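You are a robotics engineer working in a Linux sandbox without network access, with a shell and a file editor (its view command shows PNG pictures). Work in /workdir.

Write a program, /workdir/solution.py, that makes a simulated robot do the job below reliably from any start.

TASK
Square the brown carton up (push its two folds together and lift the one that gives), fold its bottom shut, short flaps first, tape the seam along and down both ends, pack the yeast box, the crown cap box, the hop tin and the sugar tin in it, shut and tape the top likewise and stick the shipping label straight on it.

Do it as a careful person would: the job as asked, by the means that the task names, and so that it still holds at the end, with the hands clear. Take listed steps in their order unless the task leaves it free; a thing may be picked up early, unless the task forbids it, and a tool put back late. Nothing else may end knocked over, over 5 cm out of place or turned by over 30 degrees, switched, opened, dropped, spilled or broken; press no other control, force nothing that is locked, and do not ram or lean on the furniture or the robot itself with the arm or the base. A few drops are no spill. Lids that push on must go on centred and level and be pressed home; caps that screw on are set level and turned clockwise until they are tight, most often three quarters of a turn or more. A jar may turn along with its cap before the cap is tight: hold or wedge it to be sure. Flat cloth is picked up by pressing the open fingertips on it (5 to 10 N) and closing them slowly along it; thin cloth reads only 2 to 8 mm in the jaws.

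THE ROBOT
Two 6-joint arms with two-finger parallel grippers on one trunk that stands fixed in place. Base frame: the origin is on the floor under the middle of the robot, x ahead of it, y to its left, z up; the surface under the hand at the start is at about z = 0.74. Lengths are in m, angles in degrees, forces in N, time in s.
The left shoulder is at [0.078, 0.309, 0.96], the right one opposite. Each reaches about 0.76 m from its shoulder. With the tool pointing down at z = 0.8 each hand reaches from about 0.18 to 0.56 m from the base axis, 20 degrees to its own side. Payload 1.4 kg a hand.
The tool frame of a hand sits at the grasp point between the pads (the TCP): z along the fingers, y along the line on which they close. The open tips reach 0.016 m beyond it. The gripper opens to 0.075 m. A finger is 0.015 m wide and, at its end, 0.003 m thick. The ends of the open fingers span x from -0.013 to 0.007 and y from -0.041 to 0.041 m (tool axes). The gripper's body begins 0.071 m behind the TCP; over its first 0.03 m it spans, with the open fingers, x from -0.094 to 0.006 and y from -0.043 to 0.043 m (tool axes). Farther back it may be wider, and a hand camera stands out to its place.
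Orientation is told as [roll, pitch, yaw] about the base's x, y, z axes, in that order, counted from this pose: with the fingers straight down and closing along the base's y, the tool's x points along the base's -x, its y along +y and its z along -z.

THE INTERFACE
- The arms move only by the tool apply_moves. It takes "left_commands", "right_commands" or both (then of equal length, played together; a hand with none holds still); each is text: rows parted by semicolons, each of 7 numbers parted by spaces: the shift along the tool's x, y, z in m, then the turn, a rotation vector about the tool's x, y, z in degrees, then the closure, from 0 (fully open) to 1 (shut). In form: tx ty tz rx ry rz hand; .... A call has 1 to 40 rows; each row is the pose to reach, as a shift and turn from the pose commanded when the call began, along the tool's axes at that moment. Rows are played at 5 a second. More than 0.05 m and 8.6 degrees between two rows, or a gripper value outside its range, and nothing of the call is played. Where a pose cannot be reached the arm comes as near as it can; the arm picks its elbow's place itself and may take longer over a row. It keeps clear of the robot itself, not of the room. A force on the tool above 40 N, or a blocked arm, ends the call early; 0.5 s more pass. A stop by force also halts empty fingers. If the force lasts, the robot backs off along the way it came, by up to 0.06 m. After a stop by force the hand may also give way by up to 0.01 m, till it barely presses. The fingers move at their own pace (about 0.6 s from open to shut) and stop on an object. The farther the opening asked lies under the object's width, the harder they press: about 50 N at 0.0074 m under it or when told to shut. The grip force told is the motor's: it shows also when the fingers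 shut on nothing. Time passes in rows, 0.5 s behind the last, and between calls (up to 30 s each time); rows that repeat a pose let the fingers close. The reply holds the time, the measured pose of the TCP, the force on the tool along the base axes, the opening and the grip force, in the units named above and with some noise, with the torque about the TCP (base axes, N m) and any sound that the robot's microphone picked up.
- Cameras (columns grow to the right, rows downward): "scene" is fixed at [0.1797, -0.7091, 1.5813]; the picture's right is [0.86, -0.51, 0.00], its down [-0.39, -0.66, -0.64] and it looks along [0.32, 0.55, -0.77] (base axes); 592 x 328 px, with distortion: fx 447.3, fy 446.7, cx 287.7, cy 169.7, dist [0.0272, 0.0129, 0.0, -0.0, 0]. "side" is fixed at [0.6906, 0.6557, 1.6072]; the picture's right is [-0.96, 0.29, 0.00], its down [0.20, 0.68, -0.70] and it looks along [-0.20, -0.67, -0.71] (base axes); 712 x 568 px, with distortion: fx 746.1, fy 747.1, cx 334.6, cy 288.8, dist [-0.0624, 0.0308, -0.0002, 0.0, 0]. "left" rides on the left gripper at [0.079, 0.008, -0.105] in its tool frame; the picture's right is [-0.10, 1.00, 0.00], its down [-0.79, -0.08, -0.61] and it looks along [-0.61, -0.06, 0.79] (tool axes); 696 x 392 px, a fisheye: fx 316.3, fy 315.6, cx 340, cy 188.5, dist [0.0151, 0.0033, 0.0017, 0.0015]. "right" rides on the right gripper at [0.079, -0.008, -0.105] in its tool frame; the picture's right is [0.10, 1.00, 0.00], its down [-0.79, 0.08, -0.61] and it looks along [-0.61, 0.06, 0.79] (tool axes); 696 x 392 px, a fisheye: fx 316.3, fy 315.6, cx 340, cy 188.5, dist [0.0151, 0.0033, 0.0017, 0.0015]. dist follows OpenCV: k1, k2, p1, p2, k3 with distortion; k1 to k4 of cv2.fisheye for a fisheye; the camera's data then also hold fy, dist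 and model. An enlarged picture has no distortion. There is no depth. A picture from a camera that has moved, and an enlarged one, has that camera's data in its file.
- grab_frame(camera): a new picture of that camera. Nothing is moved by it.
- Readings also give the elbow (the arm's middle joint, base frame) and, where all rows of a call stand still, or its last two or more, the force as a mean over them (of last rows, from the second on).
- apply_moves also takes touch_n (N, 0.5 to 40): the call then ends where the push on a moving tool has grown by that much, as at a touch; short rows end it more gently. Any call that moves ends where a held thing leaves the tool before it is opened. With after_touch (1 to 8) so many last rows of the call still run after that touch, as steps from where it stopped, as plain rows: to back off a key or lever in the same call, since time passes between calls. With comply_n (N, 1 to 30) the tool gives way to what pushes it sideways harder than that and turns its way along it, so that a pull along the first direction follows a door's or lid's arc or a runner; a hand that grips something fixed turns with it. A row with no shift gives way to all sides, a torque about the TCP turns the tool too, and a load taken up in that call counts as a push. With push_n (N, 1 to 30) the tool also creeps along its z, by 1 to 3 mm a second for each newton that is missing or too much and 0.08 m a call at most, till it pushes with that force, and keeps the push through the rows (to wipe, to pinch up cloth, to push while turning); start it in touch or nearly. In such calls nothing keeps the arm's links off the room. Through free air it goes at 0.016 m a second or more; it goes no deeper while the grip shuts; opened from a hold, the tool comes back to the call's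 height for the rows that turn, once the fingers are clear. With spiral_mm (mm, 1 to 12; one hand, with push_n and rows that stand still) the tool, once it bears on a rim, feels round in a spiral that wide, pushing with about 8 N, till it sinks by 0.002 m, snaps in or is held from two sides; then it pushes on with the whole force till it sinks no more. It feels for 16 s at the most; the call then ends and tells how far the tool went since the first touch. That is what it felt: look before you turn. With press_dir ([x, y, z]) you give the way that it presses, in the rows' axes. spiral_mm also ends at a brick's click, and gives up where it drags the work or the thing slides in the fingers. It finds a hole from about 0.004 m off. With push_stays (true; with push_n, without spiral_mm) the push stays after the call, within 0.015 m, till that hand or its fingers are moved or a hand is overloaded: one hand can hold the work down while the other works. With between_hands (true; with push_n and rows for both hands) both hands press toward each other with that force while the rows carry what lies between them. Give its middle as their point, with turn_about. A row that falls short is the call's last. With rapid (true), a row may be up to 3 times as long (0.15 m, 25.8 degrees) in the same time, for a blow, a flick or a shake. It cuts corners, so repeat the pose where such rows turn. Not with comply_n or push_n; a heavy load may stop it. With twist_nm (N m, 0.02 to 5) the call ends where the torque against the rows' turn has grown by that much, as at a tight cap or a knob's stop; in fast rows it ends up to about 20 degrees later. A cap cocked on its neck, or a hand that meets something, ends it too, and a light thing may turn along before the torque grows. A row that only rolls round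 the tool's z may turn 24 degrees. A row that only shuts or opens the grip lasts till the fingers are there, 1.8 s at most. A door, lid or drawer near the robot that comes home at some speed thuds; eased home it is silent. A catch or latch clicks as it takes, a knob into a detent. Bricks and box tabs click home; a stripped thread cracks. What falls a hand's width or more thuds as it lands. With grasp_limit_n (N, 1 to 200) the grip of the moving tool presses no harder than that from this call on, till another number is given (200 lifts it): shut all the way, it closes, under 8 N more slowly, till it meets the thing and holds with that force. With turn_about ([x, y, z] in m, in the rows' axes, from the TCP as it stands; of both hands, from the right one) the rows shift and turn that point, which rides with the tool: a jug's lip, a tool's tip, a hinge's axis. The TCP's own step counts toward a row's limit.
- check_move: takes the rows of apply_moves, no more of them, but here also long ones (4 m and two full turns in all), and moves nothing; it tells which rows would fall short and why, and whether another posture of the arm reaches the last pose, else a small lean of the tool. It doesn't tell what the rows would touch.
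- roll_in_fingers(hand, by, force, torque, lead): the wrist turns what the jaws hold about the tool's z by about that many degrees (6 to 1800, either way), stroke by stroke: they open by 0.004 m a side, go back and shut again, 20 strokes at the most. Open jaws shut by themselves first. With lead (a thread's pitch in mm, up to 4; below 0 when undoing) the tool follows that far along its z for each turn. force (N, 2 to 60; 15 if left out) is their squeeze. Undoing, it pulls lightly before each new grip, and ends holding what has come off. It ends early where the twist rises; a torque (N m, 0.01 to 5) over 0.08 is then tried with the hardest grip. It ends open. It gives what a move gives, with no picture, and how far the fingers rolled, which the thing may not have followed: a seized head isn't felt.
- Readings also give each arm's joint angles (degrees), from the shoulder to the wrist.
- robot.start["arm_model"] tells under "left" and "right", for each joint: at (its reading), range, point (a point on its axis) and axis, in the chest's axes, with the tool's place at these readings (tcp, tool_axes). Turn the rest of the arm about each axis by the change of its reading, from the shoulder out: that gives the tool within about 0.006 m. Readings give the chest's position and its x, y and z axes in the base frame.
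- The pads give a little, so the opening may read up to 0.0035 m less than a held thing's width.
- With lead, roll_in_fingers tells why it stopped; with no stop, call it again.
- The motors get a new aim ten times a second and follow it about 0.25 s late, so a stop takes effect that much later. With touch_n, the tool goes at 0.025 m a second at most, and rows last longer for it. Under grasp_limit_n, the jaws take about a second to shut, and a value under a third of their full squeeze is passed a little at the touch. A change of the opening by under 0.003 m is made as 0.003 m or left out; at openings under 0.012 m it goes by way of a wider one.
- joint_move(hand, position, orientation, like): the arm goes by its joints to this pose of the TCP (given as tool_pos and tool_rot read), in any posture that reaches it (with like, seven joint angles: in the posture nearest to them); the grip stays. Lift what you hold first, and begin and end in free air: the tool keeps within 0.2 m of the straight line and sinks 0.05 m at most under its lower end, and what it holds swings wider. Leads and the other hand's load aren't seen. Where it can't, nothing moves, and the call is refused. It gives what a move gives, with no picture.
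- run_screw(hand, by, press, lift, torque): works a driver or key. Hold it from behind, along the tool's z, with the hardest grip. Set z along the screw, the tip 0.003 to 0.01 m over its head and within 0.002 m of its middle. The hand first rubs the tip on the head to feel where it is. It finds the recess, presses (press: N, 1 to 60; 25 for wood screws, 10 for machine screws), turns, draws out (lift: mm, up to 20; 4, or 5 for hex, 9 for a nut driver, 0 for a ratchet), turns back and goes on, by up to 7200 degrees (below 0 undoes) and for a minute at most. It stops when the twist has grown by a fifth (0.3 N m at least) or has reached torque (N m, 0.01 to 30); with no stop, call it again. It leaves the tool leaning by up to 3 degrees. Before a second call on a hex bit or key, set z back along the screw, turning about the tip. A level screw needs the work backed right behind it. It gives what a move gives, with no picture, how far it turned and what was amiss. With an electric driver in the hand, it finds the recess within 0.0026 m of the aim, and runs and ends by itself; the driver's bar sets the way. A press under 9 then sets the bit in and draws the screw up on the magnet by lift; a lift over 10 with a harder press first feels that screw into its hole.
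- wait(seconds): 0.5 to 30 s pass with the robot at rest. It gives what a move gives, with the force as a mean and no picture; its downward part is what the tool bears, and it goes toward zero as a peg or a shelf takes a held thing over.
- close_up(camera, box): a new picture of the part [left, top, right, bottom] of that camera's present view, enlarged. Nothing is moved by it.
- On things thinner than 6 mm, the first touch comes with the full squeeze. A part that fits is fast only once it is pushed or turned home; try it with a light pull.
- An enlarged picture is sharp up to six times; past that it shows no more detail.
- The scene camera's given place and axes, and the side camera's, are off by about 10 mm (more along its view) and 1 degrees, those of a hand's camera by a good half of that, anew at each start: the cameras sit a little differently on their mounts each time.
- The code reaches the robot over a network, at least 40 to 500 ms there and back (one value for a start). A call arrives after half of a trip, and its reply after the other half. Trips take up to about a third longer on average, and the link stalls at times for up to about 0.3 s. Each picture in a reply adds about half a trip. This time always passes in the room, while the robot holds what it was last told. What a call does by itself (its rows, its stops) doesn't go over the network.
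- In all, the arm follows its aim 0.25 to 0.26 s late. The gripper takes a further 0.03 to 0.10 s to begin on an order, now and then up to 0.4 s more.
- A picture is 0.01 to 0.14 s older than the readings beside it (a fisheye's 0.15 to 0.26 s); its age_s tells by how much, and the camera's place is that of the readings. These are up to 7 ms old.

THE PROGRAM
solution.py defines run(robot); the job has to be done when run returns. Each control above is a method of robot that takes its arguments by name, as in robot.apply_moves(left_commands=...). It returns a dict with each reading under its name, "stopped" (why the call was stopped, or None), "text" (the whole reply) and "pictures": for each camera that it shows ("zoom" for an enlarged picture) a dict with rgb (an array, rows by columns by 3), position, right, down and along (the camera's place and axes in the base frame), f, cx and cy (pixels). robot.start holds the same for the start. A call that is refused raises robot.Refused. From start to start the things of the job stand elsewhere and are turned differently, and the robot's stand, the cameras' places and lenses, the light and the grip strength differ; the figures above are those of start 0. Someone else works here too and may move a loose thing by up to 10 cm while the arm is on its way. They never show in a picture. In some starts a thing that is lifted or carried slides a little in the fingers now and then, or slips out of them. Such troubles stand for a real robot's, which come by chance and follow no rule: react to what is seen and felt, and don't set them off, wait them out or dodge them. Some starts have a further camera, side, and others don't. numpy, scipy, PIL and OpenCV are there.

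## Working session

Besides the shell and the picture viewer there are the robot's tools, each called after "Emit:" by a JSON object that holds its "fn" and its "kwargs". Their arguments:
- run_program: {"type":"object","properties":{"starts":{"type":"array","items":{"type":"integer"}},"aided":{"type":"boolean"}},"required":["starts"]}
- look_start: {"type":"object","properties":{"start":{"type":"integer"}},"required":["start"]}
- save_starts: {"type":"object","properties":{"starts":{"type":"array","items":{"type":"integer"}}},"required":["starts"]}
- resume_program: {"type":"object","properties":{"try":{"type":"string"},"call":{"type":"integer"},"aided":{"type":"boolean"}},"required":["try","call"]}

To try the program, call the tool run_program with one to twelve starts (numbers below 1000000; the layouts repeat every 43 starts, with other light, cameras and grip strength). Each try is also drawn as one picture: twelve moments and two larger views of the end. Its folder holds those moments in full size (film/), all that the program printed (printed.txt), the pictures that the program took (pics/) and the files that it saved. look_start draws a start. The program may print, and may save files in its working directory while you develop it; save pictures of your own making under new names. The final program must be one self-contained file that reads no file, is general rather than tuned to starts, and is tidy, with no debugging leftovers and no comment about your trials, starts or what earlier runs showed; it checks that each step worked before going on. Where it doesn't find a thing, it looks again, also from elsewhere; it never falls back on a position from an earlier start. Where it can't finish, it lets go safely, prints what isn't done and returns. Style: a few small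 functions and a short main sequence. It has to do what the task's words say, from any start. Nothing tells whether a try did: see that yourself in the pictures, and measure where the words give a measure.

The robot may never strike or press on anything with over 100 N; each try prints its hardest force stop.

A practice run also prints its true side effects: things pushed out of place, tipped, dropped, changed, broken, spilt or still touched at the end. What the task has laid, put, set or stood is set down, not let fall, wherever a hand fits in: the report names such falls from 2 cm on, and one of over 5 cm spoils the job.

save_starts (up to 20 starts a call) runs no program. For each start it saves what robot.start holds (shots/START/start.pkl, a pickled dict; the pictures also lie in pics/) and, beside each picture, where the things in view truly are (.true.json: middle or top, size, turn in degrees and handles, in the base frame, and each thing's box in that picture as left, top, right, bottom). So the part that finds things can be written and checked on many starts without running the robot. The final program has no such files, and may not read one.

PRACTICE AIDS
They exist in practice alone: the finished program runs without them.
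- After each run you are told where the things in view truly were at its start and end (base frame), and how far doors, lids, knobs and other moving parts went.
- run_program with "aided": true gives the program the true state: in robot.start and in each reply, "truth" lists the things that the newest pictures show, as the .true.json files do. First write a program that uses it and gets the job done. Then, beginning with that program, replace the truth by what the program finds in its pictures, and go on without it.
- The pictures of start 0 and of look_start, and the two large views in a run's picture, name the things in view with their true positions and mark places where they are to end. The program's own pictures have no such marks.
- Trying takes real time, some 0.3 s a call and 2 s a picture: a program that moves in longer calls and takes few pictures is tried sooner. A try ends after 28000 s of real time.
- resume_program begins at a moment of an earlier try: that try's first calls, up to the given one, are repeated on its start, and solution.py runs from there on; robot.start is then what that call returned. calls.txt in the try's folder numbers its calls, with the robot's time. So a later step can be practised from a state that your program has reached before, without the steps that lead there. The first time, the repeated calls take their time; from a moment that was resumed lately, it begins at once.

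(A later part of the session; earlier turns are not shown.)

Emit:
{"fn": "run_program", "kwargs": {"starts": [46,56,63,75,85,49,79,50,67,70,74,68], "aided": true}}

```text
start 46: the program ran to its end; ended at 1070 s after 659 calls; force stops 1, the hardest at 40 N; side effects: none; picture: runs/070_start46/film.png
truly, at the start (base frame, m): brown carton middle [0.33, 0.075, 0.742], turned -90.0 degrees; yeast box middle [0.226, 0.296, 0.755], turned 98.0 degrees; brown carton inside top [0.285, 0.075, 0.828], turned -90.0 degrees; crown cap box middle [0.295, 0.454, 0.76], turned -67.0 degrees; hop tin middle [0.445, 0.276, 0.76], turned 141.0 degrees; sugar tin middle [0.546, 0.201, 0.759], turned -51.0 degrees; shipping label middle [0.515, -0.28, 0.815], turned -90.0 degrees; brown carton back bottom flap middle [0.236, -0.095, 0.752], turned to 0.0 degrees (shut 90.0, open 0.0); brown carton back wall middle [0.33, -0.095, 0.752], turned to 178.0 degrees (shut 90.0, open 0.0); brown carton front bottom flap middle [0.236, 0.075, 0.742], turned to 0.0 degrees (shut 90.0, open 0.0); brown carton left bottom flap middle [0.24, 0.11, 0.749], turned to 0.0 degrees (shut 90.0, open 0.0); brown carton left wall middle [0.33, 0.11, 0.749], turned to 2.0 degrees (shut 90.0, open 0.0); brown carton back top flap middle [0.424, -0.095, 0.752], turned to 0.0 degrees (shut 90.0, open 0.0); brown carton front top flap middle [0.424, 0.075, 0.742], turned to 0.0 degrees (shut 90.0, open 0.0); brown carton left top flap middle [0.42, 0.11, 0.749], turned to 0.0 degrees (shut 90.0, open 0.0); label feeder middle [0.541, -0.28, 0.777], turned -90.0 degrees
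truly, at the end (base frame, m): brown carton middle [0.432, 0.1, 0.792], turned -17.0 degrees; yeast box middle [0.394, -0.018, 0.762], turned -16.0 degrees; brown carton inside top [0.406, 0.017, 0.748], turned -17.0 degrees; crown cap box middle [0.42, 0.042, 0.765], turned -15.0 degrees; hop tin middle [0.397, -0.016, 0.797], turned 95.0 degrees; sugar tin middle [0.416, 0.044, 0.804], turned -66.0 degrees; shipping label middle [0.59, -0.41, 0.74], turned -80.0 degrees; brown carton left top flap middle [0.334, 0.04, 0.835], turned to 95.2 degrees (shut 90.0, open 0.0); brown carton front top flap middle [0.419, 0.058, 0.843], turned to 90.4 degrees (shut 90.0, open 0.0); red tape gun middle [0.349, -0.399, 0.769], turned 5.0 degrees; brown carton left wall middle [0.293, 0.051, 0.792], turned to 87.8 degrees (shut 90.0, open 0.0); brown carton back top flap middle [0.4, -0.027, 0.843], turned to 90.2 degrees (shut 90.0, open 0.0); brown carton back wall middle [0.387, -0.068, 0.792], turned to 92.2 degrees (shut 90.0, open 0.0); label feeder middle [0.541, -0.28, 0.777], turned -90.0 degrees; brown carton left bottom flap middle [0.334, 0.04, 0.745], turned to 89.7 degrees (shut 90.0, open 0.0); brown carton front bottom flap middle [0.419, 0.058, 0.742], turned to 90.0 degrees (shut 90.0, open 0.0)
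truly, parts that move: brown carton back bottom flap turns from 90 (shut) to 0 (open) degrees: 0 at the start, -35.2 to 90.4 on the way, 90 at the end; brown carton back wall turns from 90 (shut) to 0 (open) degrees: 178 at the start, 45 to 178 on the way, 92.2 at the end; brown carton front bottom flap turns from 90 (shut) to 0 (open) degrees: 0 at the start, -40.5 to 90.4 on the way, 90 at the end; brown carton left bottom flap turns from 90 (shut) to 0 (open) degrees: 0 at the start, -4.8 to 157.3 on the way, 89.7 at the end; brown carton left wall turns from 90 (shut) to 0 (open) degrees: 2 at the start, 1.9 to 135 on the way, 87.8 at the end; brown carton back top flap turns from 90 (shut) to 0 (open) degrees: 0 at the start, -32.9 to 90.4 on the way, 90.2 at the end; brown carton front top flap turns from 90 (shut) to 0 (open) degrees: 0 at the start, -32.2 to 90.4 on the way, 90.4 at the end; brown carton left top flap turns from 90 (shut) to 0 (open) degrees: 0 at the start, 0 to 157.1 on the way, 95.2 at the end
Not done: sticking the label on

start 56: the program ran to its end; ended at 942 s after 548 calls; force stops 0; side effects: none; picture: runs/070_start56/film.png
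truly, at the start (base frame, m): brown carton middle [0.331, 0.02, 0.742], turned -84.0 degrees; yeast box middle [0.364, 0.245, 0.755], turned -73.0 degrees; brown carton inside top [0.287, 0.016, 0.828], turned -84.0 degrees; crown cap box middle [0.248, 0.277, 0.76], turned 23.0 degrees; hop tin middle [0.505, 0.185, 0.76], turned 43.0 degrees; sugar tin middle [0.537, 0.02, 0.759], turned 124.0 degrees; shipping label middle [0.548, -0.447, 0.815], turned -88.0 degrees; brown carton left wall middle [0.327, 0.055, 0.749], turned to 2.0 degrees (shut 90.0, open 0.0); brown carton left top flap middle [0.417, 0.065, 0.749], turned to 0.0 degrees (shut 90.0, open 0.0); brown carton back bottom flap middle [0.256, -0.158, 0.752], turned to 0.0 degrees (shut 90.0, open 0.0); brown carton front top flap middle [0.424, 0.03, 0.742], turned to 0.0 degrees (shut 90.0, open 0.0); brown carton back wall middle [0.349, -0.149, 0.752], turned to 178.0 degrees (shut 90.0, open 0.0); brown carton left bottom flap middle [0.238, 0.046, 0.749], turned to 0.0 degrees (shut 90.0, open 0.0); brown carton front bottom flap middle [0.238, 0.01, 0.742], turned to 0.0 degrees (shut 90.0, open 0.0); brown carton right bottom flap middle [0.263, -0.193, 0.745], turned to -0.0 degrees (shut 90.0, open 0.0); brown carton right wall middle [0.353, -0.184, 0.745], turned to 2.0 degrees (shut 90.0, open 0.0)
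truly, at the end (base frame, m): brown carton middle [0.424, 0.108, 0.792], turned -16.0 degrees; brown carton inside top [0.399, 0.024, 0.748], turned -16.0 degrees; crown cap box middle [0.41, 0.05, 0.767], turned -16.0 degrees; hop tin middle [0.394, -0.011, 0.797], turned 27.0 degrees; sugar tin middle [0.412, 0.051, 0.806], turned 108.0 degrees; shipping label middle [0.418, 0.065, 0.845], turned -108.0 degrees; brown carton left top flap middle [0.327, 0.047, 0.835], turned to 95.3 degrees (shut 90.0, open 0.0); brown carton front top flap middle [0.412, 0.066, 0.843], turned to 90.4 degrees (shut 90.0, open 0.0); brown carton left wall middle [0.286, 0.058, 0.792], turned to 87.8 degrees (shut 90.0, open 0.0); brown carton back top flap middle [0.393, -0.019, 0.843], turned to 90.2 degrees (shut 90.0, open 0.0); brown carton back wall middle [0.381, -0.061, 0.792], turned to 92.2 degrees (shut 90.0, open 0.0); brown carton left bottom flap middle [0.327, 0.047, 0.745], turned to 89.7 degrees (shut 90.0, open 0.0); brown carton right top flap middle [0.478, 0.0, 0.835], turned to 95.1 degrees (shut 90.0, open 0.0); red tape gun middle [0.348, -0.542, 0.769], turned 2.0 degrees; brown carton back bottom flap middle [0.393, -0.019, 0.742], turned to 90.0 degrees (shut 90.0, open 0.0); brown carton right wall middle [0.519, -0.011, 0.792], turned to 87.8 degrees (shut 90.0, open 0.0)
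truly, parts that move: brown carton left wall turns from 90 (shut) to 0 (open) degrees: 2 at the start, 2 to 126.1 on the way, 87.8 at the end; brown carton left top flap turns from 90 (shut) to 0 (open) degrees: 0 at the start, -1.1 to 157.3 on the way, 95.3 at the end; brown carton back bottom flap turns from 90 (shut) to 0 (open) degrees: 0 at the start, -32 to 90.4 on the way, 90 at the end; brown carton front top flap turns from 90 (shut) to 0 (open) degrees: 0 at the start, -34.5 to 90.4 on the way, 90.4 at the end; brown carton back wall turns from 90 (shut) to 0 (open) degrees: 178 at the start, 53.9 to 178 on the way, 92.2 at the end; brown carton left bottom flap turns from 90 (shut) to 0 (open) degrees: 0 at the start, -5.5 to 156.8 on the way, 89.7 at the end; brown carton front bottom flap turns from 90 (shut) to 0 (open) degrees: 0 at the start, -36.5 to 90.4 on the way, 90.1 at the end; brown carton right bottom flap turns from 90 (shut) to 0 (open) degrees: -0 at the start, -8.2 to 156.6 on the way, 89.7 at the end

start 63: the program ran to its end; ended at 740 s after 435 calls; force stops 9, the hardest at 40 N; side effects: none; picture: runs/070_start63/film.png
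truly, at the start (base frame, m): brown carton middle [0.451, 0.017, 0.742], turned -79.0 degrees; yeast box middle [0.433, 0.234, 0.755], turned 27.0 degrees; brown carton inside top [0.407, 0.008, 0.828], turned -79.0 degrees; crown cap box middle [0.385, 0.377, 0.76], turned 149.0 degrees; hop tin middle [0.674, 0.158, 0.76], turned -53.0 degrees; sugar tin middle [0.535, 0.261, 0.759], turned -153.0 degrees; shipping label middle [0.717, -0.359, 0.815], turned -53.0 degrees; brown carton front bottom flap middle [0.359, -0.002, 0.742], turned to 0.0 degrees (shut 90.0, open 0.0); brown carton left bottom flap middle [0.355, 0.034, 0.749], turned to 0.0 degrees (shut 90.0, open 0.0); brown carton back bottom flap middle [0.392, -0.168, 0.752], turned to 0.0 degrees (shut 90.0, open 0.0); brown carton right bottom flap middle [0.403, -0.202, 0.745], turned to -0.0 degrees (shut 90.0, open 0.0); brown carton left wall middle [0.444, 0.051, 0.749], turned to 2.0 degrees (shut 90.0, open 0.0); brown carton back wall middle [0.484, -0.15, 0.752], turned to 178.0 degrees (shut 90.0, open 0.0); brown carton right wall middle [0.491, -0.184, 0.745], turned to 2.0 degrees (shut 90.0, open 0.0); brown carton left top flap middle [0.532, 0.069, 0.749], turned to 0.0 degrees (shut 90.0, open 0.0); brown carton front top flap middle [0.543, 0.035, 0.742], turned to 0.0 degrees (shut 90.0, open 0.0)
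truly, at the end (base frame, m): brown carton middle [0.454, 0.021, 0.792], turned -93.0 degrees; yeast box middle [0.331, 0.024, 0.762], turned -92.0 degrees; brown carton inside top [0.367, 0.025, 0.748], turned -93.0 degrees; crown cap box middle [0.393, 0.017, 0.767], turned 87.0 degrees; hop tin middle [0.33, 0.024, 0.797], turned -143.0 degrees; sugar tin middle [0.512, 0.468, 0.759], turned -153.0 degrees; shipping label middle [0.717, -0.359, 0.815], turned -53.0 degrees; red tape gun middle [0.5, -0.452, 0.769], turned 5.0 degrees; spacer tube middle [0.43, -0.695, 0.805], turned -90.0 degrees; spacer tube middle [0.485, -0.695, 0.805], turned -90.0 degrees; cheek panel middle [0.545, -0.695, 0.805], turned -90.0 degrees; roller washer middle [0.43, -0.75, 0.778], turned -90.0 degrees; roller washer middle [0.485, -0.75, 0.778], turned -90.0 degrees; cheek panel middle [0.545, -0.745, 0.805], turned -90.0 degrees; mill parts board middle [0.49, -0.78, 0.761], turned -90.0 degrees; label feeder middle [0.737, -0.344, 0.777], turned -53.0 degrees
truly, parts that move: brown carton front bottom flap turns from 90 (shut) to 0 (open) degrees: 0 at the start, -30.9 to 90.4 on the way, 90.3 at the end; brown carton left bottom flap turns from 90 (shut) to 0 (open) degrees: 0 at the start, -5.4 to 157.5 on the way, 90 at the end; brown carton back bottom flap turns from 90 (shut) to 0 (open) degrees: 0 at the start, -32.3 to 90.4 on the way, 90.1 at the end; brown carton right bottom flap turns from 90 (shut) to 0 (open) degrees: -0 at the start, -6.3 to 156.9 on the way, 90 at the end; brown carton left wall turns from 90 (shut) to 0 (open) degrees: 2 at the start, 2 to 135 on the way, 87.8 at the end; brown carton back wall turns from 90 (shut) to 0 (open) degrees: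 178 at the start, 45 to 178 on the way, 92.2 at the end; brown carton right wall turns from 90 (shut) to 0 (open) degrees: 2 at the start, 2 to 135 on the way, 87.8 at the end; brown carton left top flap turns from 90 (shut) to 0 (open) degrees: 0 at the start, 0 to 1.8 on the way, 1.2 at the end
Not done: packing, folding the short top flaps, folding the long top flaps, taping the top, putting the tape gun back, sticking the label on

start 75: the program ran to its end; ended at 881 s after 537 calls; force stops 0; side effects: none; picture: runs/070_start75/film.png
truly, at the start (base frame, m): brown carton middle [0.332, 0.025, 0.742], turned -70.0 degrees; yeast box middle [0.443, 0.306, 0.755], turned -57.0 degrees; brown carton inside top [0.29, 0.009, 0.828], turned -70.0 degrees; crown cap box middle [0.305, 0.427, 0.76], turned -23.0 degrees; hop tin middle [0.565, 0.089, 0.76], turned 115.0 degrees; sugar tin middle [0.524, 0.178, 0.759], turned -61.0 degrees; shipping label middle [0.642, -0.249, 0.815], turned -117.0 degrees; brown carton front bottom flap middle [0.244, -0.008, 0.742], turned to 0.0 degrees (shut 90.0, open 0.0); brown carton left bottom flap middle [0.235, 0.026, 0.749], turned to 0.0 degrees (shut 90.0, open 0.0); brown carton left wall middle [0.32, 0.058, 0.749], turned to 2.0 degrees (shut 90.0, open 0.0); brown carton back bottom flap middle [0.303, -0.167, 0.752], turned to 0.0 degrees (shut 90.0, open 0.0); brown carton back wall middle [0.391, -0.135, 0.752], turned to 178.0 degrees (shut 90.0, open 0.0); brown carton right bottom flap middle [0.319, -0.199, 0.745], turned to -0.0 degrees (shut 90.0, open 0.0); brown carton front top flap middle [0.42, 0.057, 0.742], turned to 0.0 degrees (shut 90.0, open 0.0); brown carton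 left top flap middle [0.404, 0.089, 0.749], turned to 0.0 degrees (shut 90.0, open 0.0); brown carton right wall middle [0.404, -0.168, 0.745], turned to 2.0 degrees (shut 90.0, open 0.0)
truly, at the end (base frame, m): brown carton middle [0.376, -0.059, 0.876], turned -15.0 degrees; yeast box middle [0.443, 0.306, 0.755], turned -57.0 degrees; brown carton inside top [0.398, 0.025, 0.921], turned -15.0 degrees; crown cap box middle [0.305, 0.427, 0.76], turned -23.0 degrees; hop tin middle [0.275, 0.324, 0.76], turned -155.0 degrees; sugar tin middle [0.395, 0.464, 0.759], turned -31.0 degrees; shipping label middle [0.642, -0.249, 0.815], turned -117.0 degrees; brown carton left bottom flap middle [0.325, 0.043, 0.92], turned to 94.4 degrees (shut 90.0, open 0.0); brown carton back bottom flap middle [0.416, 0.065, 0.927], turned to 90.4 degrees (shut 90.0, open 0.0); brown carton left wall middle [0.284, 0.056, 0.876], turned to 87.7 degrees (shut 90.0, open 0.0); brown carton back wall middle [0.428, 0.107, 0.876], turned to 92.3 degrees (shut 90.0, open 0.0); brown carton front bottom flap middle [0.387, -0.017, 0.927], turned to 90.3 degrees (shut 90.0, open 0.0); brown carton left top flap middle [0.284, 0.056, 0.787], turned to -0.3 degrees (shut 90.0, open 0.0); brown carton right bottom flap middle [0.478, 0.005, 0.92], turned to 94.8 degrees (shut 90.0, open 0.0); brown carton back top flap middle [0.428, 0.107, 0.783], turned to -0.9 degrees (shut 90.0, open 0.0); brown carton front top flap middle [0.376, -0.058, 0.783], turned to 1.9 degrees (shut 90.0, open 0.0)
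truly, parts that move: brown carton front bottom flap turns from 90 (shut) to 0 (open) degrees: 0 at the start, -32.4 to 90.4 on the way, 90.3 at the end; brown carton left bottom flap turns from 90 (shut) to 0 (open) degrees: 0 at the start, -5.7 to 155.7 on the way, 94.4 at the end; brown carton left wall turns from 90 (shut) to 0 (open) degrees: 2 at the start, 1.9 to 123.6 on the way, 87.7 at the end; brown carton back bottom flap turns from 90 (shut) to 0 (open) degrees: 0 at the start, -34 to 90.4 on the way, 90.4 at the end; brown carton back wall turns from 90 (shut) to 0 (open) degrees: 178 at the start, 56.4 to 178 on the way, 92.3 at the end; brown carton right bottom flap turns from 90 (shut) to 0 (open) degrees: -0 at the start, -6.5 to 156.6 on the way, 94.8 at the end; brown carton front top flap turns from 90 (shut) to 0 (open) degrees: 0 at the start, -0.3 to 3 on the way, 1.9 at the end; brown carton left top flap turns from 90 (shut) to 0 (open) degrees: 0 at the start, -0.4 to 0 on the way, -0.3 at the end
Not done: taping the bottom, turning the carton over, opening the long top flaps out, packing, folding the short top flaps, folding the long top flaps, taping the top, putting the tape gun back, sticking the label on

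start 85: the program ran to its end; ended at 1138 s after 753 calls; force stops 0; side effects: none; picture: runs/070_start85/film.png
truly, at the start (base frame, m): brown carton middle [0.382, -0.098, 0.742], turned -97.0 degrees; yeast box middle [0.434, 0.106, 0.755], turned 161.0 degrees; brown carton inside top [0.338, -0.092, 0.828], turned -97.0 degrees; crown cap box middle [0.314, 0.169, 0.76], turned -39.0 degrees; hop tin middle [0.61, -0.149, 0.76], turned -78.0 degrees; sugar tin middle [0.556, 0.09, 0.759], turned 133.0 degrees; shipping label middle [0.69, -0.413, 0.815], turned -69.0 degrees; brown carton back wall middle [0.363, -0.266, 0.752], turned to 178.0 degrees (shut 90.0, open 0.0); brown carton back bottom flap middle [0.27, -0.256, 0.752], turned to 0.0 degrees (shut 90.0, open 0.0); brown carton left wall middle [0.386, -0.063, 0.749], turned to 2.0 degrees (shut 90.0, open 0.0); brown carton front bottom flap middle [0.289, -0.087, 0.742], turned to 0.0 degrees (shut 90.0, open 0.0); brown carton right wall middle [0.359, -0.301, 0.745], turned to 2.0 degrees (shut 90.0, open 0.0); brown carton left bottom flap middle [0.297, -0.052, 0.749], turned to 0.0 degrees (shut 90.0, open 0.0); brown carton back top flap middle [0.456, -0.277, 0.752], turned to 0.0 degrees (shut 90.0, open 0.0); brown carton front top flap middle [0.475, -0.108, 0.742], turned to 0.0 degrees (shut 90.0, open 0.0); brown carton right bottom flap middle [0.269, -0.291, 0.745], turned to -0.0 degrees (shut 90.0, open 0.0)
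truly, at the end (base frame, m): brown carton middle [0.422, 0.108, 0.792], turned -16.0 degrees; yeast box middle [0.397, -0.013, 0.762], turned 165.0 degrees; brown carton inside top [0.398, 0.024, 0.748], turned -16.0 degrees; crown cap box middle [0.412, 0.052, 0.767], turned -15.0 degrees; hop tin middle [0.396, -0.007, 0.797], turned -95.0 degrees; sugar tin middle [0.415, 0.053, 0.806], turned 72.0 degrees; shipping label middle [0.69, -0.413, 0.815], turned -69.0 degrees; brown carton left top flap middle [0.326, 0.047, 0.835], turned to 95.5 degrees (shut 90.0, open 0.0); brown carton front top flap middle [0.41, 0.066, 0.843], turned to 90.4 degrees (shut 90.0, open 0.0); brown carton back top flap middle [0.392, -0.019, 0.843], turned to 90.3 degrees (shut 90.0, open 0.0); brown carton left wall middle [0.284, 0.057, 0.792], turned to 87.7 degrees (shut 90.0, open 0.0); brown carton back wall middle [0.38, -0.061, 0.792], turned to 92.3 degrees (shut 90.0, open 0.0); brown carton left bottom flap middle [0.326, 0.047, 0.745], turned to 89.7 degrees (shut 90.0, open 0.0); brown carton right top flap middle [0.477, 0.0, 0.835], turned to 95.0 degrees (shut 90.0, open 0.0); brown carton front bottom flap middle [0.41, 0.066, 0.742], turned to 90.0 degrees (shut 90.0, open 0.0); brown carton back bottom flap middle [0.392, -0.02, 0.742], turned to 90.0 degrees (shut 90.0, open 0.0)
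truly, parts that move: brown carton back wall turns from 90 (shut) to 0 (open) degrees: 178 at the start, 54 to 178 on the way, 92.3 at the end; brown carton back bottom flap turns from 90 (shut) to 0 (open) degrees: 0 at the start, -34.5 to 90.4 on the way, 90 at the end; brown carton left wall turns from 90 (shut) to 0 (open) degrees: 2 at the start, 1.9 to 126 on the way, 87.7 at the end; brown carton front bottom flap turns from 90 (shut) to 0 (open) degrees: 0 at the start, -31.6 to 90.4 on the way, 90 at the end; brown carton right wall turns from 90 (shut) to 0 (open) degrees: 2 at the start, 2 to 126 on the way, 87.7 at the end; brown carton left bottom flap turns from 90 (shut) to 0 (open) degrees: 0 at the start, -4.8 to 157.3 on the way, 89.7 at the end; brown carton back top flap turns from 90 (shut) to 0 (open) degrees: 0 at the start, -32.5 to 90.4 on the way, 90.3 at the end; brown carton front top flap turns from 90 (shut) to 0 (open) degrees: 0 at the start, -35.9 to 90.4 on the way, 90.4 at the end
Not done: putting the tape gun back, sticking the label on

start 49: the program ran to its end; ended at 1086 s after 627 calls; force stops 0; side effects: none; picture: runs/070_start49/film.png
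truly, at the start (base frame, m): brown carton middle [0.457, 0.091, 0.742], turned -95.0 degrees; yeast box middle [0.438, 0.269, 0.755], turned 177.0 degrees; brown carton inside top [0.412, 0.095, 0.828], turned -95.0 degrees; crown cap box middle [0.63, 0.472, 0.76], turned -12.0 degrees; hop tin middle [0.529, 0.369, 0.76], turned 61.0 degrees; sugar tin middle [0.655, 0.28, 0.759], turned 105.0 degrees; shipping label middle [0.796, -0.194, 0.815], turned -111.0 degrees; brown carton back bottom flap middle [0.349, -0.07, 0.752], turned to 0.0 degrees (shut 90.0, open 0.0); brown carton right bottom flap middle [0.35, -0.106, 0.745], turned to -0.0 degrees (shut 90.0, open 0.0); brown carton front bottom flap middle [0.363, 0.099, 0.742], turned to 0.0 degrees (shut 90.0, open 0.0); brown carton back wall middle [0.442, -0.078, 0.752], turned to 178.0 degrees (shut 90.0, open 0.0); brown carton left bottom flap middle [0.37, 0.134, 0.749], turned to 0.0 degrees (shut 90.0, open 0.0); brown carton left wall middle [0.46, 0.126, 0.749], turned to 2.0 degrees (shut 90.0, open 0.0); brown carton back top flap middle [0.536, -0.086, 0.752], turned to 0.0 degrees (shut 90.0, open 0.0); brown carton front top flap middle [0.55, 0.083, 0.742], turned to 0.0 degrees (shut 90.0, open 0.0); brown carton left top flap middle [0.55, 0.118, 0.749], turned to 0.0 degrees (shut 90.0, open 0.0)
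truly, at the end (base frame, m): brown carton middle [0.446, 0.108, 0.792], turned -16.0 degrees; yeast box middle [0.413, -0.009, 0.762], turned 164.0 degrees; brown carton inside top [0.421, 0.025, 0.748], turned -16.0 degrees; crown cap box middle [0.435, 0.048, 0.765], turned -16.0 degrees; hop tin middle [0.414, -0.012, 0.797], turned 44.0 degrees; sugar tin middle [0.434, 0.051, 0.804], turned 90.0 degrees; shipping label middle [0.445, 0.057, 0.845], turned -109.0 degrees; brown carton left top flap middle [0.349, 0.048, 0.835], turned to 95.3 degrees (shut 90.0, open 0.0); brown carton front top flap middle [0.434, 0.067, 0.843], turned to 90.3 degrees (shut 90.0, open 0.0); brown carton left wall middle [0.307, 0.059, 0.792], turned to 87.7 degrees (shut 90.0, open 0.0); brown carton back top flap middle [0.415, -0.018, 0.843], turned to 90.2 degrees (shut 90.0, open 0.0); brown carton back wall middle [0.403, -0.06, 0.792], turned to 92.3 degrees (shut 90.0, open 0.0); brown carton left bottom flap middle [0.349, 0.048, 0.745], turned to 89.7 degrees (shut 90.0, open 0.0); red tape gun middle [0.502, -0.407, 0.769], turned 14.0 degrees; brown carton right top flap middle [0.5, 0.001, 0.835], turned to 95.1 degrees (shut 90.0, open 0.0); brown carton front bottom flap middle [0.434, 0.067, 0.742], turned to 90.0 degrees (shut 90.0, open 0.0)
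truly, parts that move: brown carton back bottom flap turns from 90 (shut) to 0 (open) degrees: 0 at the start, -37.6 to 90.4 on the way, 90 at the end; brown carton right bottom flap turns from 90 (shut) to 0 (open) degrees: -0 at the start, -14.5 to 157.6 on the way, 89.8 at the end; brown carton front bottom flap turns from 90 (shut) to 0 (open) degrees: 0 at the start, -40.9 to 90.4 on the way, 90 at the end; brown carton back wall turns from 90 (shut) to 0 (open) degrees: 178 at the start, 47.6 to 178 on the way, 92.3 at the end; brown carton left bottom flap turns from 90 (shut) to 0 (open) degrees: 0 at the start, -11.8 to 156.8 on the way, 89.7 at the end; brown carton left wall turns from 90 (shut) to 0 (open) degrees: 2 at the start, 2 to 132.4 on the way, 87.7 at the end; brown carton back top flap turns from 90 (shut) to 0 (open) degrees: 0 at the start, -28.9 to 90.5 on the way, 90.2 at the end; brown carton front top flap turns from 90 (shut) to 0 (open) degrees: 0 at the start, -37.7 to 90.4 on the way, 90.3 at the end

start 79: the program ran to its end; ended at 1078 s after 602 calls; force stops 0; side effects: none; picture: runs/070_start79/film.png
truly, at the start (base frame, m): brown carton middle [0.389, -0.219, 0.742], turned -84.0 degrees; yeast box middle [0.342, 0.071, 0.755], turned 82.0 degrees; brown carton inside top [0.345, -0.224, 0.828], turned -84.0 degrees; crown cap box middle [0.504, -0.005, 0.76], turned 68.0 degrees; hop tin middle [0.629, -0.077, 0.76], turned 76.0 degrees; sugar tin middle [0.487, 0.22, 0.759], turned 14.0 degrees; shipping label middle [0.615, -0.48, 0.815], turned -90.0 degrees; brown carton left bottom flap middle [0.296, -0.194, 0.749], turned to 0.0 degrees (shut 90.0, open 0.0); brown carton front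 bottom flap middle [0.296, -0.23, 0.742], turned to 0.0 degrees (shut 90.0, open 0.0); brown carton left wall middle [0.385, -0.184, 0.749], turned to 2.0 degrees (shut 90.0, open 0.0); brown carton back bottom flap middle [0.314, -0.398, 0.752], turned to 0.0 degrees (shut 90.0, open 0.0); brown carton back wall middle [0.408, -0.388, 0.752], turned to 178.0 degrees (shut 90.0, open 0.0); brown carton right bottom flap middle [0.322, -0.433, 0.745], turned to -0.0 degrees (shut 90.0, open 0.0); brown carton left top flap middle [0.474, -0.175, 0.749], turned to 0.0 degrees (shut 90.0, open 0.0); brown carton front top flap middle [0.482, -0.209, 0.742], turned to 0.0 degrees (shut 90.0, open 0.0); brown carton right wall middle [0.411, -0.423, 0.745], turned to 2.0 degrees (shut 90.0, open 0.0)
truly, at the end (base frame, m): brown carton middle [0.426, 0.105, 0.792], turned -16.0 degrees; yeast box middle [0.404, -0.015, 0.761], turned 164.0 degrees; brown carton inside top [0.402, 0.021, 0.748], turned -16.0 degrees; hop tin middle [0.399, -0.011, 0.795], turned 60.0 degrees; sugar tin middle [0.418, 0.048, 0.805], turned -47.0 degrees; shipping label middle [0.426, 0.062, 0.845], turned -107.0 degrees; brown carton left top flap middle [0.33, 0.044, 0.835], turned to 95.6 degrees (shut 90.0, open 0.0); brown carton front top flap middle [0.414, 0.063, 0.843], turned to 90.4 degrees (shut 90.0, open 0.0); brown carton left wall middle [0.288, 0.054, 0.792], turned to 87.7 degrees (shut 90.0, open 0.0); brown carton back top flap middle [0.396, -0.022, 0.843], turned to 90.2 degrees (shut 90.0, open 0.0); brown carton back wall middle [0.384, -0.064, 0.792], turned to 92.3 degrees (shut 90.0, open 0.0); brown carton left bottom flap middle [0.33, 0.044, 0.746], turned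 to 91.1 degrees (shut 90.0, open 0.0); brown carton right top flap middle [0.48, -0.003, 0.835], turned to 95.3 degrees (shut 90.0, open 0.0); brown carton front bottom flap middle [0.414, 0.063, 0.742], turned to 90.0 degrees (shut 90.0, open 0.0); brown carton back bottom flap middle [0.396, -0.022, 0.742], turned to 90.0 degrees (shut 90.0, open 0.0); brown carton right wall middle [0.522, -0.014, 0.792], turned to 87.7 degrees (shut 90.0, open 0.0)
truly, parts that move: brown carton left bottom flap turns from 90 (shut) to 0 (open) degrees: 0 at the start, -4.3 to 157.2 on the way, 91.1 at the end; brown carton front bottom flap turns from 90 (shut) to 0 (open) degrees: 0 at the start, -37.1 to 90.4 on the way, 90 at the end; brown carton left wall turns from 90 (shut) to 0 (open) degrees: 2 at the start, 1.9 to 126.8 on the way, 87.7 at the end; brown carton back bottom flap turns from 90 (shut) to 0 (open) degrees: 0 at the start, -33.6 to 90.4 on the way, 90 at the end; brown carton back wall turns from 90 (shut) to 0 (open) degrees: 178 at the start, 53.2 to 178 on the way, 92.3 at the end; brown carton right bottom flap turns from 90 (shut) to 0 (open) degrees: -0 at the start, -7.2 to 158 on the way, 89.7 at the end; brown carton left top flap turns from 90 (shut) to 0 (open) degrees: 0 at the start, 0 to 157.6 on the way, 95.6 at the end; brown carton front top flap turns from 90 (shut) to 0 (open) degrees: 0 at the start, -31.8 to 90.4 on the way, 90.4 at the end

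start 50: the program ran to its end; ended at 434 s after 305 calls; force stops 0; side effects: none; picture: runs/070_start50/film.png
truly, at the start (base frame, m): brown carton middle [0.468, 0.017, 0.742], turned -97.0 degrees; yeast box middle [0.444, 0.225, 0.755], turned 130.0 degrees; brown carton inside top [0.424, 0.022, 0.828], turned -97.0 degrees; crown cap box middle [0.27, 0.264, 0.76], turned 101.0 degrees; hop tin middle [0.486, 0.321, 0.76], turned -80.0 degrees; sugar tin middle [0.589, 0.198, 0.759], turned 114.0 degrees; shipping label middle [0.677, -0.335, 0.815], turned -55.0 degrees; brown carton back bottom flap middle [0.355, -0.141, 0.752], turned to 0.0 degrees (shut 90.0, open 0.0); brown carton back wall middle [0.448, -0.152, 0.752], turned to 178.0 degrees (shut 90.0, open 0.0); brown carton front bottom flap middle [0.375, 0.028, 0.742], turned to 0.0 degrees (shut 90.0, open 0.0); brown carton left bottom flap middle [0.383, 0.062, 0.749], turned to 0.0 degrees (shut 90.0, open 0.0); brown carton left wall middle [0.472, 0.052, 0.749], turned to 2.0 degrees (shut 90.0, open 0.0); brown carton back top flap middle [0.541, -0.163, 0.752], turned to 0.0 degrees (shut 90.0, open 0.0); brown carton front top flap middle [0.561, 0.006, 0.742], turned to 0.0 degrees (shut 90.0, open 0.0); brown carton left top flap middle [0.562, 0.041, 0.749], turned to 0.0 degrees (shut 90.0, open 0.0); red tape gun middle [0.399, -0.448, 0.769], turned 5.0 degrees
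truly, at the end (base frame, m): brown carton middle [0.269, 0.036, 0.876], turned -57.0 degrees; yeast box middle [0.361, 0.451, 0.755], turned -90.0 degrees; brown carton inside top [0.341, 0.083, 0.921], turned -57.0 degrees; crown cap box middle [0.27, 0.465, 0.76], turned -180.0 degrees; hop tin middle [0.486, 0.321, 0.76], turned -80.0 degrees; sugar tin middle [0.269, 0.373, 0.759], turned -156.0 degrees; shipping label middle [0.677, -0.335, 0.815], turned -55.0 degrees; brown carton left bottom flap middle [0.283, 0.105, 0.966], turned to -1.2 degrees (shut 90.0, open 0.0); brown carton right bottom flap middle [0.414, -0.098, 0.966], turned to 2.1 degrees (shut 90.0, open 0.0); brown carton front bottom flap middle [0.267, 0.035, 0.97], turned to -2.9 degrees (shut 90.0, open 0.0); brown carton left wall middle [0.283, 0.104, 0.876], turned to 32.8 degrees (shut 90.0, open 0.0); brown carton right wall middle [0.413, -0.1, 0.876], turned to 32.8 degrees (shut 90.0, open 0.0); brown carton back bottom flap middle [0.443, -0.021, 0.966], turned to -25.7 degrees (shut 90.0, open 0.0); brown carton left top flap middle [0.283, 0.105, 0.787], turned to -1.0 degrees (shut 90.0, open 0.0); brown carton back wall middle [0.427, -0.031, 0.876], turned to 147.2 degrees (shut 90.0, open 0.0); brown carton right top flap middle [0.413, -0.1, 0.787], turned to -0.9 degrees (shut 90.0, open 0.0)
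truly, parts that move: brown carton back bottom flap turns from 90 (shut) to 0 (open) degrees: 0 at the start, -57.5 to 3 on the way, -25.7 at the end; brown carton back wall turns from 90 (shut) to 0 (open) degrees: 178 at the start, 54.8 to 178 on the way, 147.2 at the end; brown carton front bottom flap turns from 90 (shut) to 0 (open) degrees: 0 at the start, -50.7 to 6.1 on the way, -2.9 at the end; brown carton left bottom flap turns from 90 (shut) to 0 (open) degrees: 0 at the start, -5.5 to 13.6 on the way, -1.2 at the end; brown carton left wall turns from 90 (shut) to 0 (open) degrees: 2 at the start, 1.9 to 125.2 on the way, 32.8 at the end; brown carton back top flap turns from 90 (shut) to 0 (open) degrees: 0 at the start, -4.9 to 0.6 on the way, -4.9 at the end; brown carton front top flap turns from 90 (shut) to 0 (open) degrees: 0 at the start, -7.6 to 1.8 on the way, 1.4 at the end; brown carton left top flap turns from 90 (shut) to 0 (open) degrees: 0 at the start, -1 to 0.5 on the way, -1 at the end
Not done: folding the long bottom flaps, taping the bottom, turning the carton over, opening the long top flaps out, packing, folding the short top flaps, folding the long top flaps, taping the top, putting the tape gun back, sticking the label on

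start 67: the program ran to its end; ended at 1631 s after 927 calls; force stops 0; side effects: none; picture: runs/070_start67/film.png
truly, at the start (base frame, m): brown carton middle [0.456, -0.117, 0.742], turned -99.0 degrees; yeast box middle [0.298, 0.169, 0.755], turned -28.0 degrees; brown carton inside top [0.412, -0.11, 0.828], turned -99.0 degrees; crown cap box middle [0.422, 0.101, 0.76], turned -24.0 degrees; hop tin middle [0.524, 0.088, 0.76], turned -61.0 degrees; sugar tin middle [0.519, 0.175, 0.759], turned 2.0 degrees; shipping label middle [0.651, -0.48, 0.815], turned -98.0 degrees; brown carton front bottom flap middle [0.363, -0.103, 0.742], turned to 0.0 degrees (shut 90.0, open 0.0); brown carton left bottom flap middle [0.372, -0.068, 0.749], turned to 0.0 degrees (shut 90.0, open 0.0); brown carton back bottom flap middle [0.337, -0.271, 0.752], turned to 0.0 degrees (shut 90.0, open 0.0); brown carton right bottom flap middle [0.336, -0.306, 0.745], turned to -0.0 degrees (shut 90.0, open 0.0); brown carton left wall middle [0.461, -0.082, 0.749], turned to 2.0 degrees (shut 90.0, open 0.0); brown carton back wall middle [0.43, -0.285, 0.752], turned to 178.0 degrees (shut 90.0, open 0.0); brown carton right wall middle [0.425, -0.32, 0.745], turned to 2.0 degrees (shut 90.0, open 0.0); brown carton front top flap middle [0.549, -0.131, 0.742], turned to 0.0 degrees (shut 90.0, open 0.0); brown carton left top flap middle [0.55, -0.096, 0.749], turned to 0.0 degrees (shut 90.0, open 0.0)
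truly, at the end (base frame, m): brown carton middle [0.431, 0.108, 0.792], turned -18.0 degrees; yeast box middle [0.406, -0.013, 0.761], turned -19.0 degrees; brown carton inside top [0.404, 0.026, 0.748], turned -18.0 degrees; crown cap box middle [0.418, 0.051, 0.765], turned -17.0 degrees; hop tin middle [0.394, -0.004, 0.795], turned -81.0 degrees; sugar tin middle [0.419, 0.054, 0.804], turned -60.0 degrees; shipping label middle [0.651, -0.48, 0.815], turned -98.0 degrees; brown carton left top flap middle [0.333, 0.051, 0.838], turned to 92.0 degrees (shut 90.0, open 0.0); brown carton front top flap middle [0.417, 0.067, 0.843], turned to 90.3 degrees (shut 90.0, open 0.0); brown carton left wall middle [0.291, 0.063, 0.792], turned to 87.7 degrees (shut 90.0, open 0.0); brown carton back top flap middle [0.396, -0.018, 0.843], turned to 90.2 degrees (shut 90.0, open 0.0); brown carton back wall middle [0.383, -0.059, 0.792], turned to 92.3 degrees (shut 90.0, open 0.0); brown carton left bottom flap middle [0.333, 0.051, 0.747], turned to 91.4 degrees (shut 90.0, open 0.0); brown carton right top flap middle [0.481, -0.001, 0.835], turned to 95.4 degrees (shut 90.0, open 0.0); brown carton front bottom flap middle [0.417, 0.067, 0.742], turned to 90.0 degrees (shut 90.0, open 0.0); brown carton back bottom flap middle [0.396, -0.018, 0.742], turned to 90.0 degrees (shut 90.0, open 0.0)
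truly, parts that move: brown carton front bottom flap turns from 90 (shut) to 0 (open) degrees: 0 at the start, -34.7 to 90.4 on the way, 90 at the end; brown carton left bottom flap turns from 90 (shut) to 0 (open) degrees: 0 at the start, -5.3 to 158.1 on the way, 91.4 at the end; brown carton back bottom flap turns from 90 (shut) to 0 (open) degrees: 0 at the start, -41.6 to 90.4 on the way, 90 at the end; brown carton right bottom flap turns from 90 (shut) to 0 (open) degrees: -0 at the start, -4.8 to 157.7 on the way, 89.8 at the end; brown carton left wall turns from 90 (shut) to 0 (open) degrees: 2 at the start, 2 to 133 on the way, 87.7 at the end; brown carton back wall turns from 90 (shut) to 0 (open) degrees: 178 at the start, 47 to 178 on the way, 92.3 at the end; brown carton right wall turns from 90 (shut) to 0 (open) degrees: 2 at the start, 2 to 133 on the way, 87.7 at the end; brown carton front top flap turns from 90 (shut) to 0 (open) degrees: 0 at the start, -35.4 to 90.3 on the way, 90.3 at the end
Not done: taping the top, putting the tape gun back, sticking the label on

start 70: the program ran to its end; ended at 302 s after 225 calls; force stops 0; side effects: none; picture: runs/070_start70/film.png
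truly, at the start (base frame, m): brown carton middle [0.48, -0.075, 0.742], turned -90.0 degrees; yeast box middle [0.4, 0.096, 0.755], turned -21.0 degrees; brown carton inside top [0.435, -0.075, 0.828], turned -90.0 degrees; crown cap box middle [0.386, 0.245, 0.76], turned -158.0 degrees; hop tin middle [0.671, 0.009, 0.76], turned 14.0 degrees; sugar tin middle [0.524, 0.264, 0.759], turned 95.0 degrees; shipping label middle [0.665, -0.43, 0.815], turned -90.0 degrees; brown carton front bottom flap middle [0.386, -0.075, 0.742], turned to 0.0 degrees (shut 90.0, open 0.0); brown carton left bottom flap middle [0.39, -0.04, 0.749], turned to 0.0 degrees (shut 90.0, open 0.0); brown carton back bottom flap middle [0.386, -0.245, 0.752], turned to 0.0 degrees (shut 90.0, open 0.0); brown carton right bottom flap middle [0.39, -0.28, 0.745], turned to -0.0 degrees (shut 90.0, open 0.0); brown carton left wall middle [0.48, -0.04, 0.749], turned to 2.0 degrees (shut 90.0, open 0.0); brown carton back wall middle [0.48, -0.245, 0.752], turned to 178.0 degrees (shut 90.0, open 0.0); brown carton right wall middle [0.48, -0.28, 0.745], turned to 2.0 degrees (shut 90.0, open 0.0); brown carton front top flap middle [0.574, -0.075, 0.742], turned to 0.0 degrees (shut 90.0, open 0.0); brown carton left top flap middle [0.57, -0.04, 0.749], turned to 0.0 degrees (shut 90.0, open 0.0)
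truly, at the end (base frame, m): brown carton middle [0.336, -0.027, 0.742], turned -46.0 degrees; yeast box middle [0.426, 0.348, 0.755], turned 90.0 degrees; brown carton inside top [0.304, -0.057, 0.83], turned -46.0 degrees; crown cap box middle [0.334, 0.363, 0.76], turned -180.0 degrees; hop tin middle [0.316, 0.27, 0.76], turned 104.0 degrees; sugar tin middle [0.524, 0.264, 0.759], turned 95.0 degrees; shipping label middle [0.665, -0.43, 0.815], turned -90.0 degrees; brown carton back bottom flap middle [0.378, -0.205, 0.811], turned to -0.7 degrees (shut 90.0, open 0.0); brown carton right bottom flap middle [0.41, -0.233, 0.773], turned to -2.7 degrees (shut 90.0, open 0.0); brown carton back wall middle [0.446, -0.14, 0.809], turned to 158.2 degrees (shut 90.0, open 0.0); brown carton right wall middle [0.474, -0.171, 0.774], turned to 21.8 degrees (shut 90.0, open 0.0); brown carton left bottom flap middle [0.241, -0.056, 0.785], turned to -8.6 degrees (shut 90.0, open 0.0); brown carton left top flap middle [0.372, 0.066, 0.777], turned to -0.6 degrees (shut 90.0, open 0.0); brown carton front bottom flap middle [0.268, -0.092, 0.744], turned to 0.8 degrees (shut 90.0, open 0.0); brown carton left wall middle [0.307, 0.004, 0.778], turned to 21.8 degrees (shut 90.0, open 0.0); brown carton back top flap middle [0.513, -0.075, 0.808], turned to 0.2 degrees (shut 90.0, open 0.0)
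truly, parts that move: brown carton front bottom flap turns from 90 (shut) to 0 (open) degrees: 0 at the start, -2.2 to 0.9 on the way, 0.8 at the end; brown carton left bottom flap turns from 90 (shut) to 0 (open) degrees: 0 at the start, -8.6 to 0.8 on the way, -8.6 at the end; brown carton back bottom flap turns from 90 (shut) to 0 (open) degrees: 0 at the start, -1.5 to 3.3 on the way, -0.7 at the end; brown carton right bottom flap turns from 90 (shut) to 0 (open) degrees: -0 at the start, -6.4 to 6.6 on the way, -2.7 at the end; brown carton left wall turns from 90 (shut) to 0 (open) degrees: 2 at the start, 1.9 to 124.8 on the way, 21.8 at the end; brown carton back wall turns from 90 (shut) to 0 (open) degrees: 178 at the start, 55.2 to 178 on the way, 158.2 at the end; brown carton right wall turns from 90 (shut) to 0 (open) degrees: 2 at the start, 2 to 124.8 on the way, 21.8 at the end; brown carton front top flap turns from 90 (shut) to 0 (open) degrees: 0 at the start, 0 to 0.9 on the way, 0.9 at the end
Not done: squaring the carton up, opening the long bottom flaps out, folding the short bottom flaps, folding the long bottom flaps, taping the bottom, turning the carton over, opening the long top flaps out, packing, folding the short top flaps, folding the long top flaps, taping the top, putting the tape gun back, sticking the label on

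start 74: the program ran to its end; ended at 1122 s after 583 calls; force stops 0; side effects: none; picture: runs/070_start74/film.png
truly, at the start (base frame, m): brown carton middle [0.404, -0.044, 0.742], turned -69.0 degrees; yeast box middle [0.582, 0.192, 0.755], turned -99.0 degrees; brown carton inside top [0.363, -0.06, 0.828], turned -69.0 degrees; crown cap box middle [0.433, 0.363, 0.76], turned 57.0 degrees; hop tin middle [0.425, 0.202, 0.76], turned -126.0 degrees; sugar tin middle [0.587, 0.064, 0.759], turned 105.0 degrees; shipping label middle [0.728, -0.316, 0.815], turned -106.0 degrees; brown carton front bottom flap middle [0.317, -0.078, 0.742], turned to 0.0 degrees (shut 90.0, open 0.0); brown carton left bottom flap middle [0.308, -0.044, 0.749], turned to 0.0 degrees (shut 90.0, open 0.0); brown carton left wall middle [0.392, -0.012, 0.749], turned to 2.0 degrees (shut 90.0, open 0.0); brown carton back bottom flap middle [0.378, -0.237, 0.752], turned to 0.0 degrees (shut 90.0, open 0.0); brown carton back wall middle [0.466, -0.203, 0.752], turned to 178.0 degrees (shut 90.0, open 0.0); brown carton right bottom flap middle [0.394, -0.268, 0.745], turned to -0.0 degrees (shut 90.0, open 0.0); brown carton left top flap middle [0.476, 0.021, 0.749], turned to 0.0 degrees (shut 90.0, open 0.0); brown carton front top flap middle [0.492, -0.011, 0.742], turned to 0.0 degrees (shut 90.0, open 0.0); brown carton right wall middle [0.478, -0.236, 0.745], turned to 2.0 degrees (shut 90.0, open 0.0)
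truly, at the end (base frame, m): brown carton middle [0.434, 0.108, 0.792], turned -17.0 degrees; yeast box middle [0.403, -0.01, 0.762], turned -17.0 degrees; crown cap box middle [0.419, 0.049, 0.767], turned -18.0 degrees; hop tin middle [0.399, -0.011, 0.797], turned -173.0 degrees; sugar tin middle [0.418, 0.05, 0.806], turned 75.0 degrees; shipping label middle [0.426, 0.06, 0.845], turned -109.0 degrees; brown carton left top flap middle [0.337, 0.049, 0.835], turned to 94.9 degrees (shut 90.0, open 0.0); brown carton front top flap middle [0.421, 0.066, 0.843], turned to 90.3 degrees (shut 90.0, open 0.0); brown carton left wall middle [0.295, 0.06, 0.792], turned to 87.7 degrees (shut 90.0, open 0.0); brown carton back top flap middle [0.401, -0.019, 0.843], turned to 90.2 degrees (shut 90.0, open 0.0); brown carton back wall middle [0.389, -0.06, 0.792], turned to 92.3 degrees (shut 90.0, open 0.0); brown carton left bottom flap middle [0.337, 0.049, 0.745], turned to 89.7 degrees (shut 90.0, open 0.0); brown carton right top flap middle [0.486, -0.001, 0.835], turned to 95.4 degrees (shut 90.0, open 0.0); brown carton front bottom flap middle [0.421, 0.066, 0.742], turned to 90.0 degrees (shut 90.0, open 0.0); red tape gun middle [0.447, -0.501, 0.769], turned 5.0 degrees; brown carton back bottom flap middle [0.401, -0.019, 0.742], turned to 90.0 degrees (shut 90.0, open 0.0)
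truly, parts that move: brown carton front bottom flap turns from 90 (shut) to 0 (open) degrees: 0 at the start, -32.1 to 90.4 on the way, 90 at the end; brown carton left bottom flap turns from 90 (shut) to 0 (open) degrees: 0 at the start, -5.6 to 157.5 on the way, 89.7 at the end; brown carton left wall turns from 90 (shut) to 0 (open) degrees: 2 at the start, 2 to 135 on the way, 87.7 at the end; brown carton back bottom flap turns from 90 (shut) to 0 (open) degrees: 0 at the start, -35.7 to 90.4 on the way, 90 at the end; brown carton back wall turns from 90 (shut) to 0 (open) degrees: 178 at the start, 45 to 178 on the way, 92.3 at the end; brown carton right bottom flap turns from 90 (shut) to 0 (open) degrees: -0 at the start, -4.6 to 157.1 on the way, 89.7 at the end; brown carton left top flap turns from 90 (shut) to 0 (open) degrees: 0 at the start, -0.1 to 156.5 on the way, 94.9 at the end; brown carton front top flap turns from 90 (shut) to 0 (open) degrees: 0 at the start, -33.3 to 90.4 on the way, 90.3 at the end

start 68: the program ran to its end; ended at 1650 s after 784 calls; force stops 0; side effects: none; picture: runs/070_start68/film.png
truly, at the start (base frame, m): brown carton middle [0.428, -0.124, 0.742], turned -97.0 degrees; yeast box middle [0.409, 0.311, 0.755], turned -126.0 degrees; brown carton inside top [0.384, -0.119, 0.828], turned -97.0 degrees; crown cap box middle [0.399, 0.169, 0.76], turned -21.0 degrees; hop tin middle [0.264, 0.193, 0.76], turned 39.0 degrees; sugar tin middle [0.569, 0.085, 0.759], turned 118.0 degrees; shipping label middle [0.607, -0.429, 0.815], turned -115.0 degrees; red tape gun middle [0.399, -0.548, 0.769], turned 5.0 degrees; brown carton right bottom flap middle [0.314, -0.317, 0.745],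 turned to -0.0 degrees (shut 90.0, open 0.0); brown carton back bottom flap middle [0.315, -0.281, 0.752], turned to 0.0 degrees (shut 90.0, open 0.0); brown carton right wall middle [0.404, -0.328, 0.745], turned to 2.0 degrees (shut 90.0, open 0.0); brown carton back wall middle [0.408, -0.293, 0.752], turned to 178.0 degrees (shut 90.0, open 0.0); brown carton right top flap middle [0.493, -0.338, 0.745], turned to -0.0 degrees (shut 90.0, open 0.0); spacer tube middle [0.33, -0.795, 0.805], turned -90.0 degrees; brown carton back top flap middle [0.501, -0.304, 0.752], turned to 0.0 degrees (shut 90.0, open 0.0); spacer tube middle [0.385, -0.795, 0.805], turned -90.0 degrees
truly, at the end (base frame, m): brown carton middle [0.433, 0.108, 0.792], turned -18.0 degrees; yeast box middle [0.405, -0.013, 0.762], turned 164.0 degrees; crown cap box middle [0.421, 0.051, 0.767], turned -18.0 degrees; hop tin middle [0.398, -0.009, 0.797], turned 22.0 degrees; sugar tin middle [0.418, 0.051, 0.806], turned 70.0 degrees; shipping label middle [0.607, -0.429, 0.815], turned -115.0 degrees; brown carton left top flap middle [0.335, 0.05, 0.835], turned to 94.9 degrees (shut 90.0, open 0.0); brown carton front top flap middle [0.42, 0.067, 0.843], turned to 90.4 degrees (shut 90.0, open 0.0); brown carton left wall middle [0.294, 0.062, 0.792], turned to 87.7 degrees (shut 90.0, open 0.0); brown carton back top flap middle [0.4, -0.018, 0.843], turned to 90.3 degrees (shut 90.0, open 0.0); brown carton back wall middle [0.387, -0.059, 0.792], turned to 92.3 degrees (shut 90.0, open 0.0); brown carton left bottom flap middle [0.336, 0.05, 0.745], turned to 89.7 degrees (shut 90.0, open 0.0); brown carton right top flap middle [0.485, -0.001, 0.835], turned to 95.2 degrees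 (shut 90.0, open 0.0); brown carton front bottom flap middle [0.42, 0.067, 0.742], turned to 90.0 degrees (shut 90.0, open 0.0); brown carton back bottom flap middle [0.4, -0.018, 0.742], turned to 90.0 degrees (shut 90.0, open 0.0); red tape gun middle [0.399, -0.549, 0.769], turned 5.0 degrees
truly, parts that move: brown carton right bottom flap turns from 90 (shut) to 0 (open) degrees: -0 at the start, -5.3 to 157.4 on the way, 89.7 at the end; brown carton back bottom flap turns from 90 (shut) to 0 (open) degrees: 0 at the start, -33 to 90.4 on the way, 90 at the end; brown carton right wall turns from 90 (shut) to 0 (open) degrees: 2 at the start, 2 to 132.7 on the way, 87.7 at the end; brown carton back wall turns from 90 (shut) to 0 (open) degrees: 178 at the start, 47.3 to 178 on the way, 92.3 at the end; brown carton right top flap turns from 90 (shut) to 0 (open) degrees: -0 at the start, -1.8 to 156.5 on the way, 95.2 at the end; brown carton back top flap turns from 90 (shut) to 0 (open) degrees: 0 at the start, -33.6 to 90.7 on the way, 90.3 at the end; brown carton front bottom flap turns from 90 (shut) to 0 (open) degrees: 0 at the start, -35.3 to 90.4 on the way, 90 at the end; brown carton left bottom flap turns from 90 (shut) to 0 (open) degrees: 0 at the start, -5.5 to 156.9 on the way, 89.7 at the end
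Not done: taping the top, putting the tape gun back, sticking the label on
```

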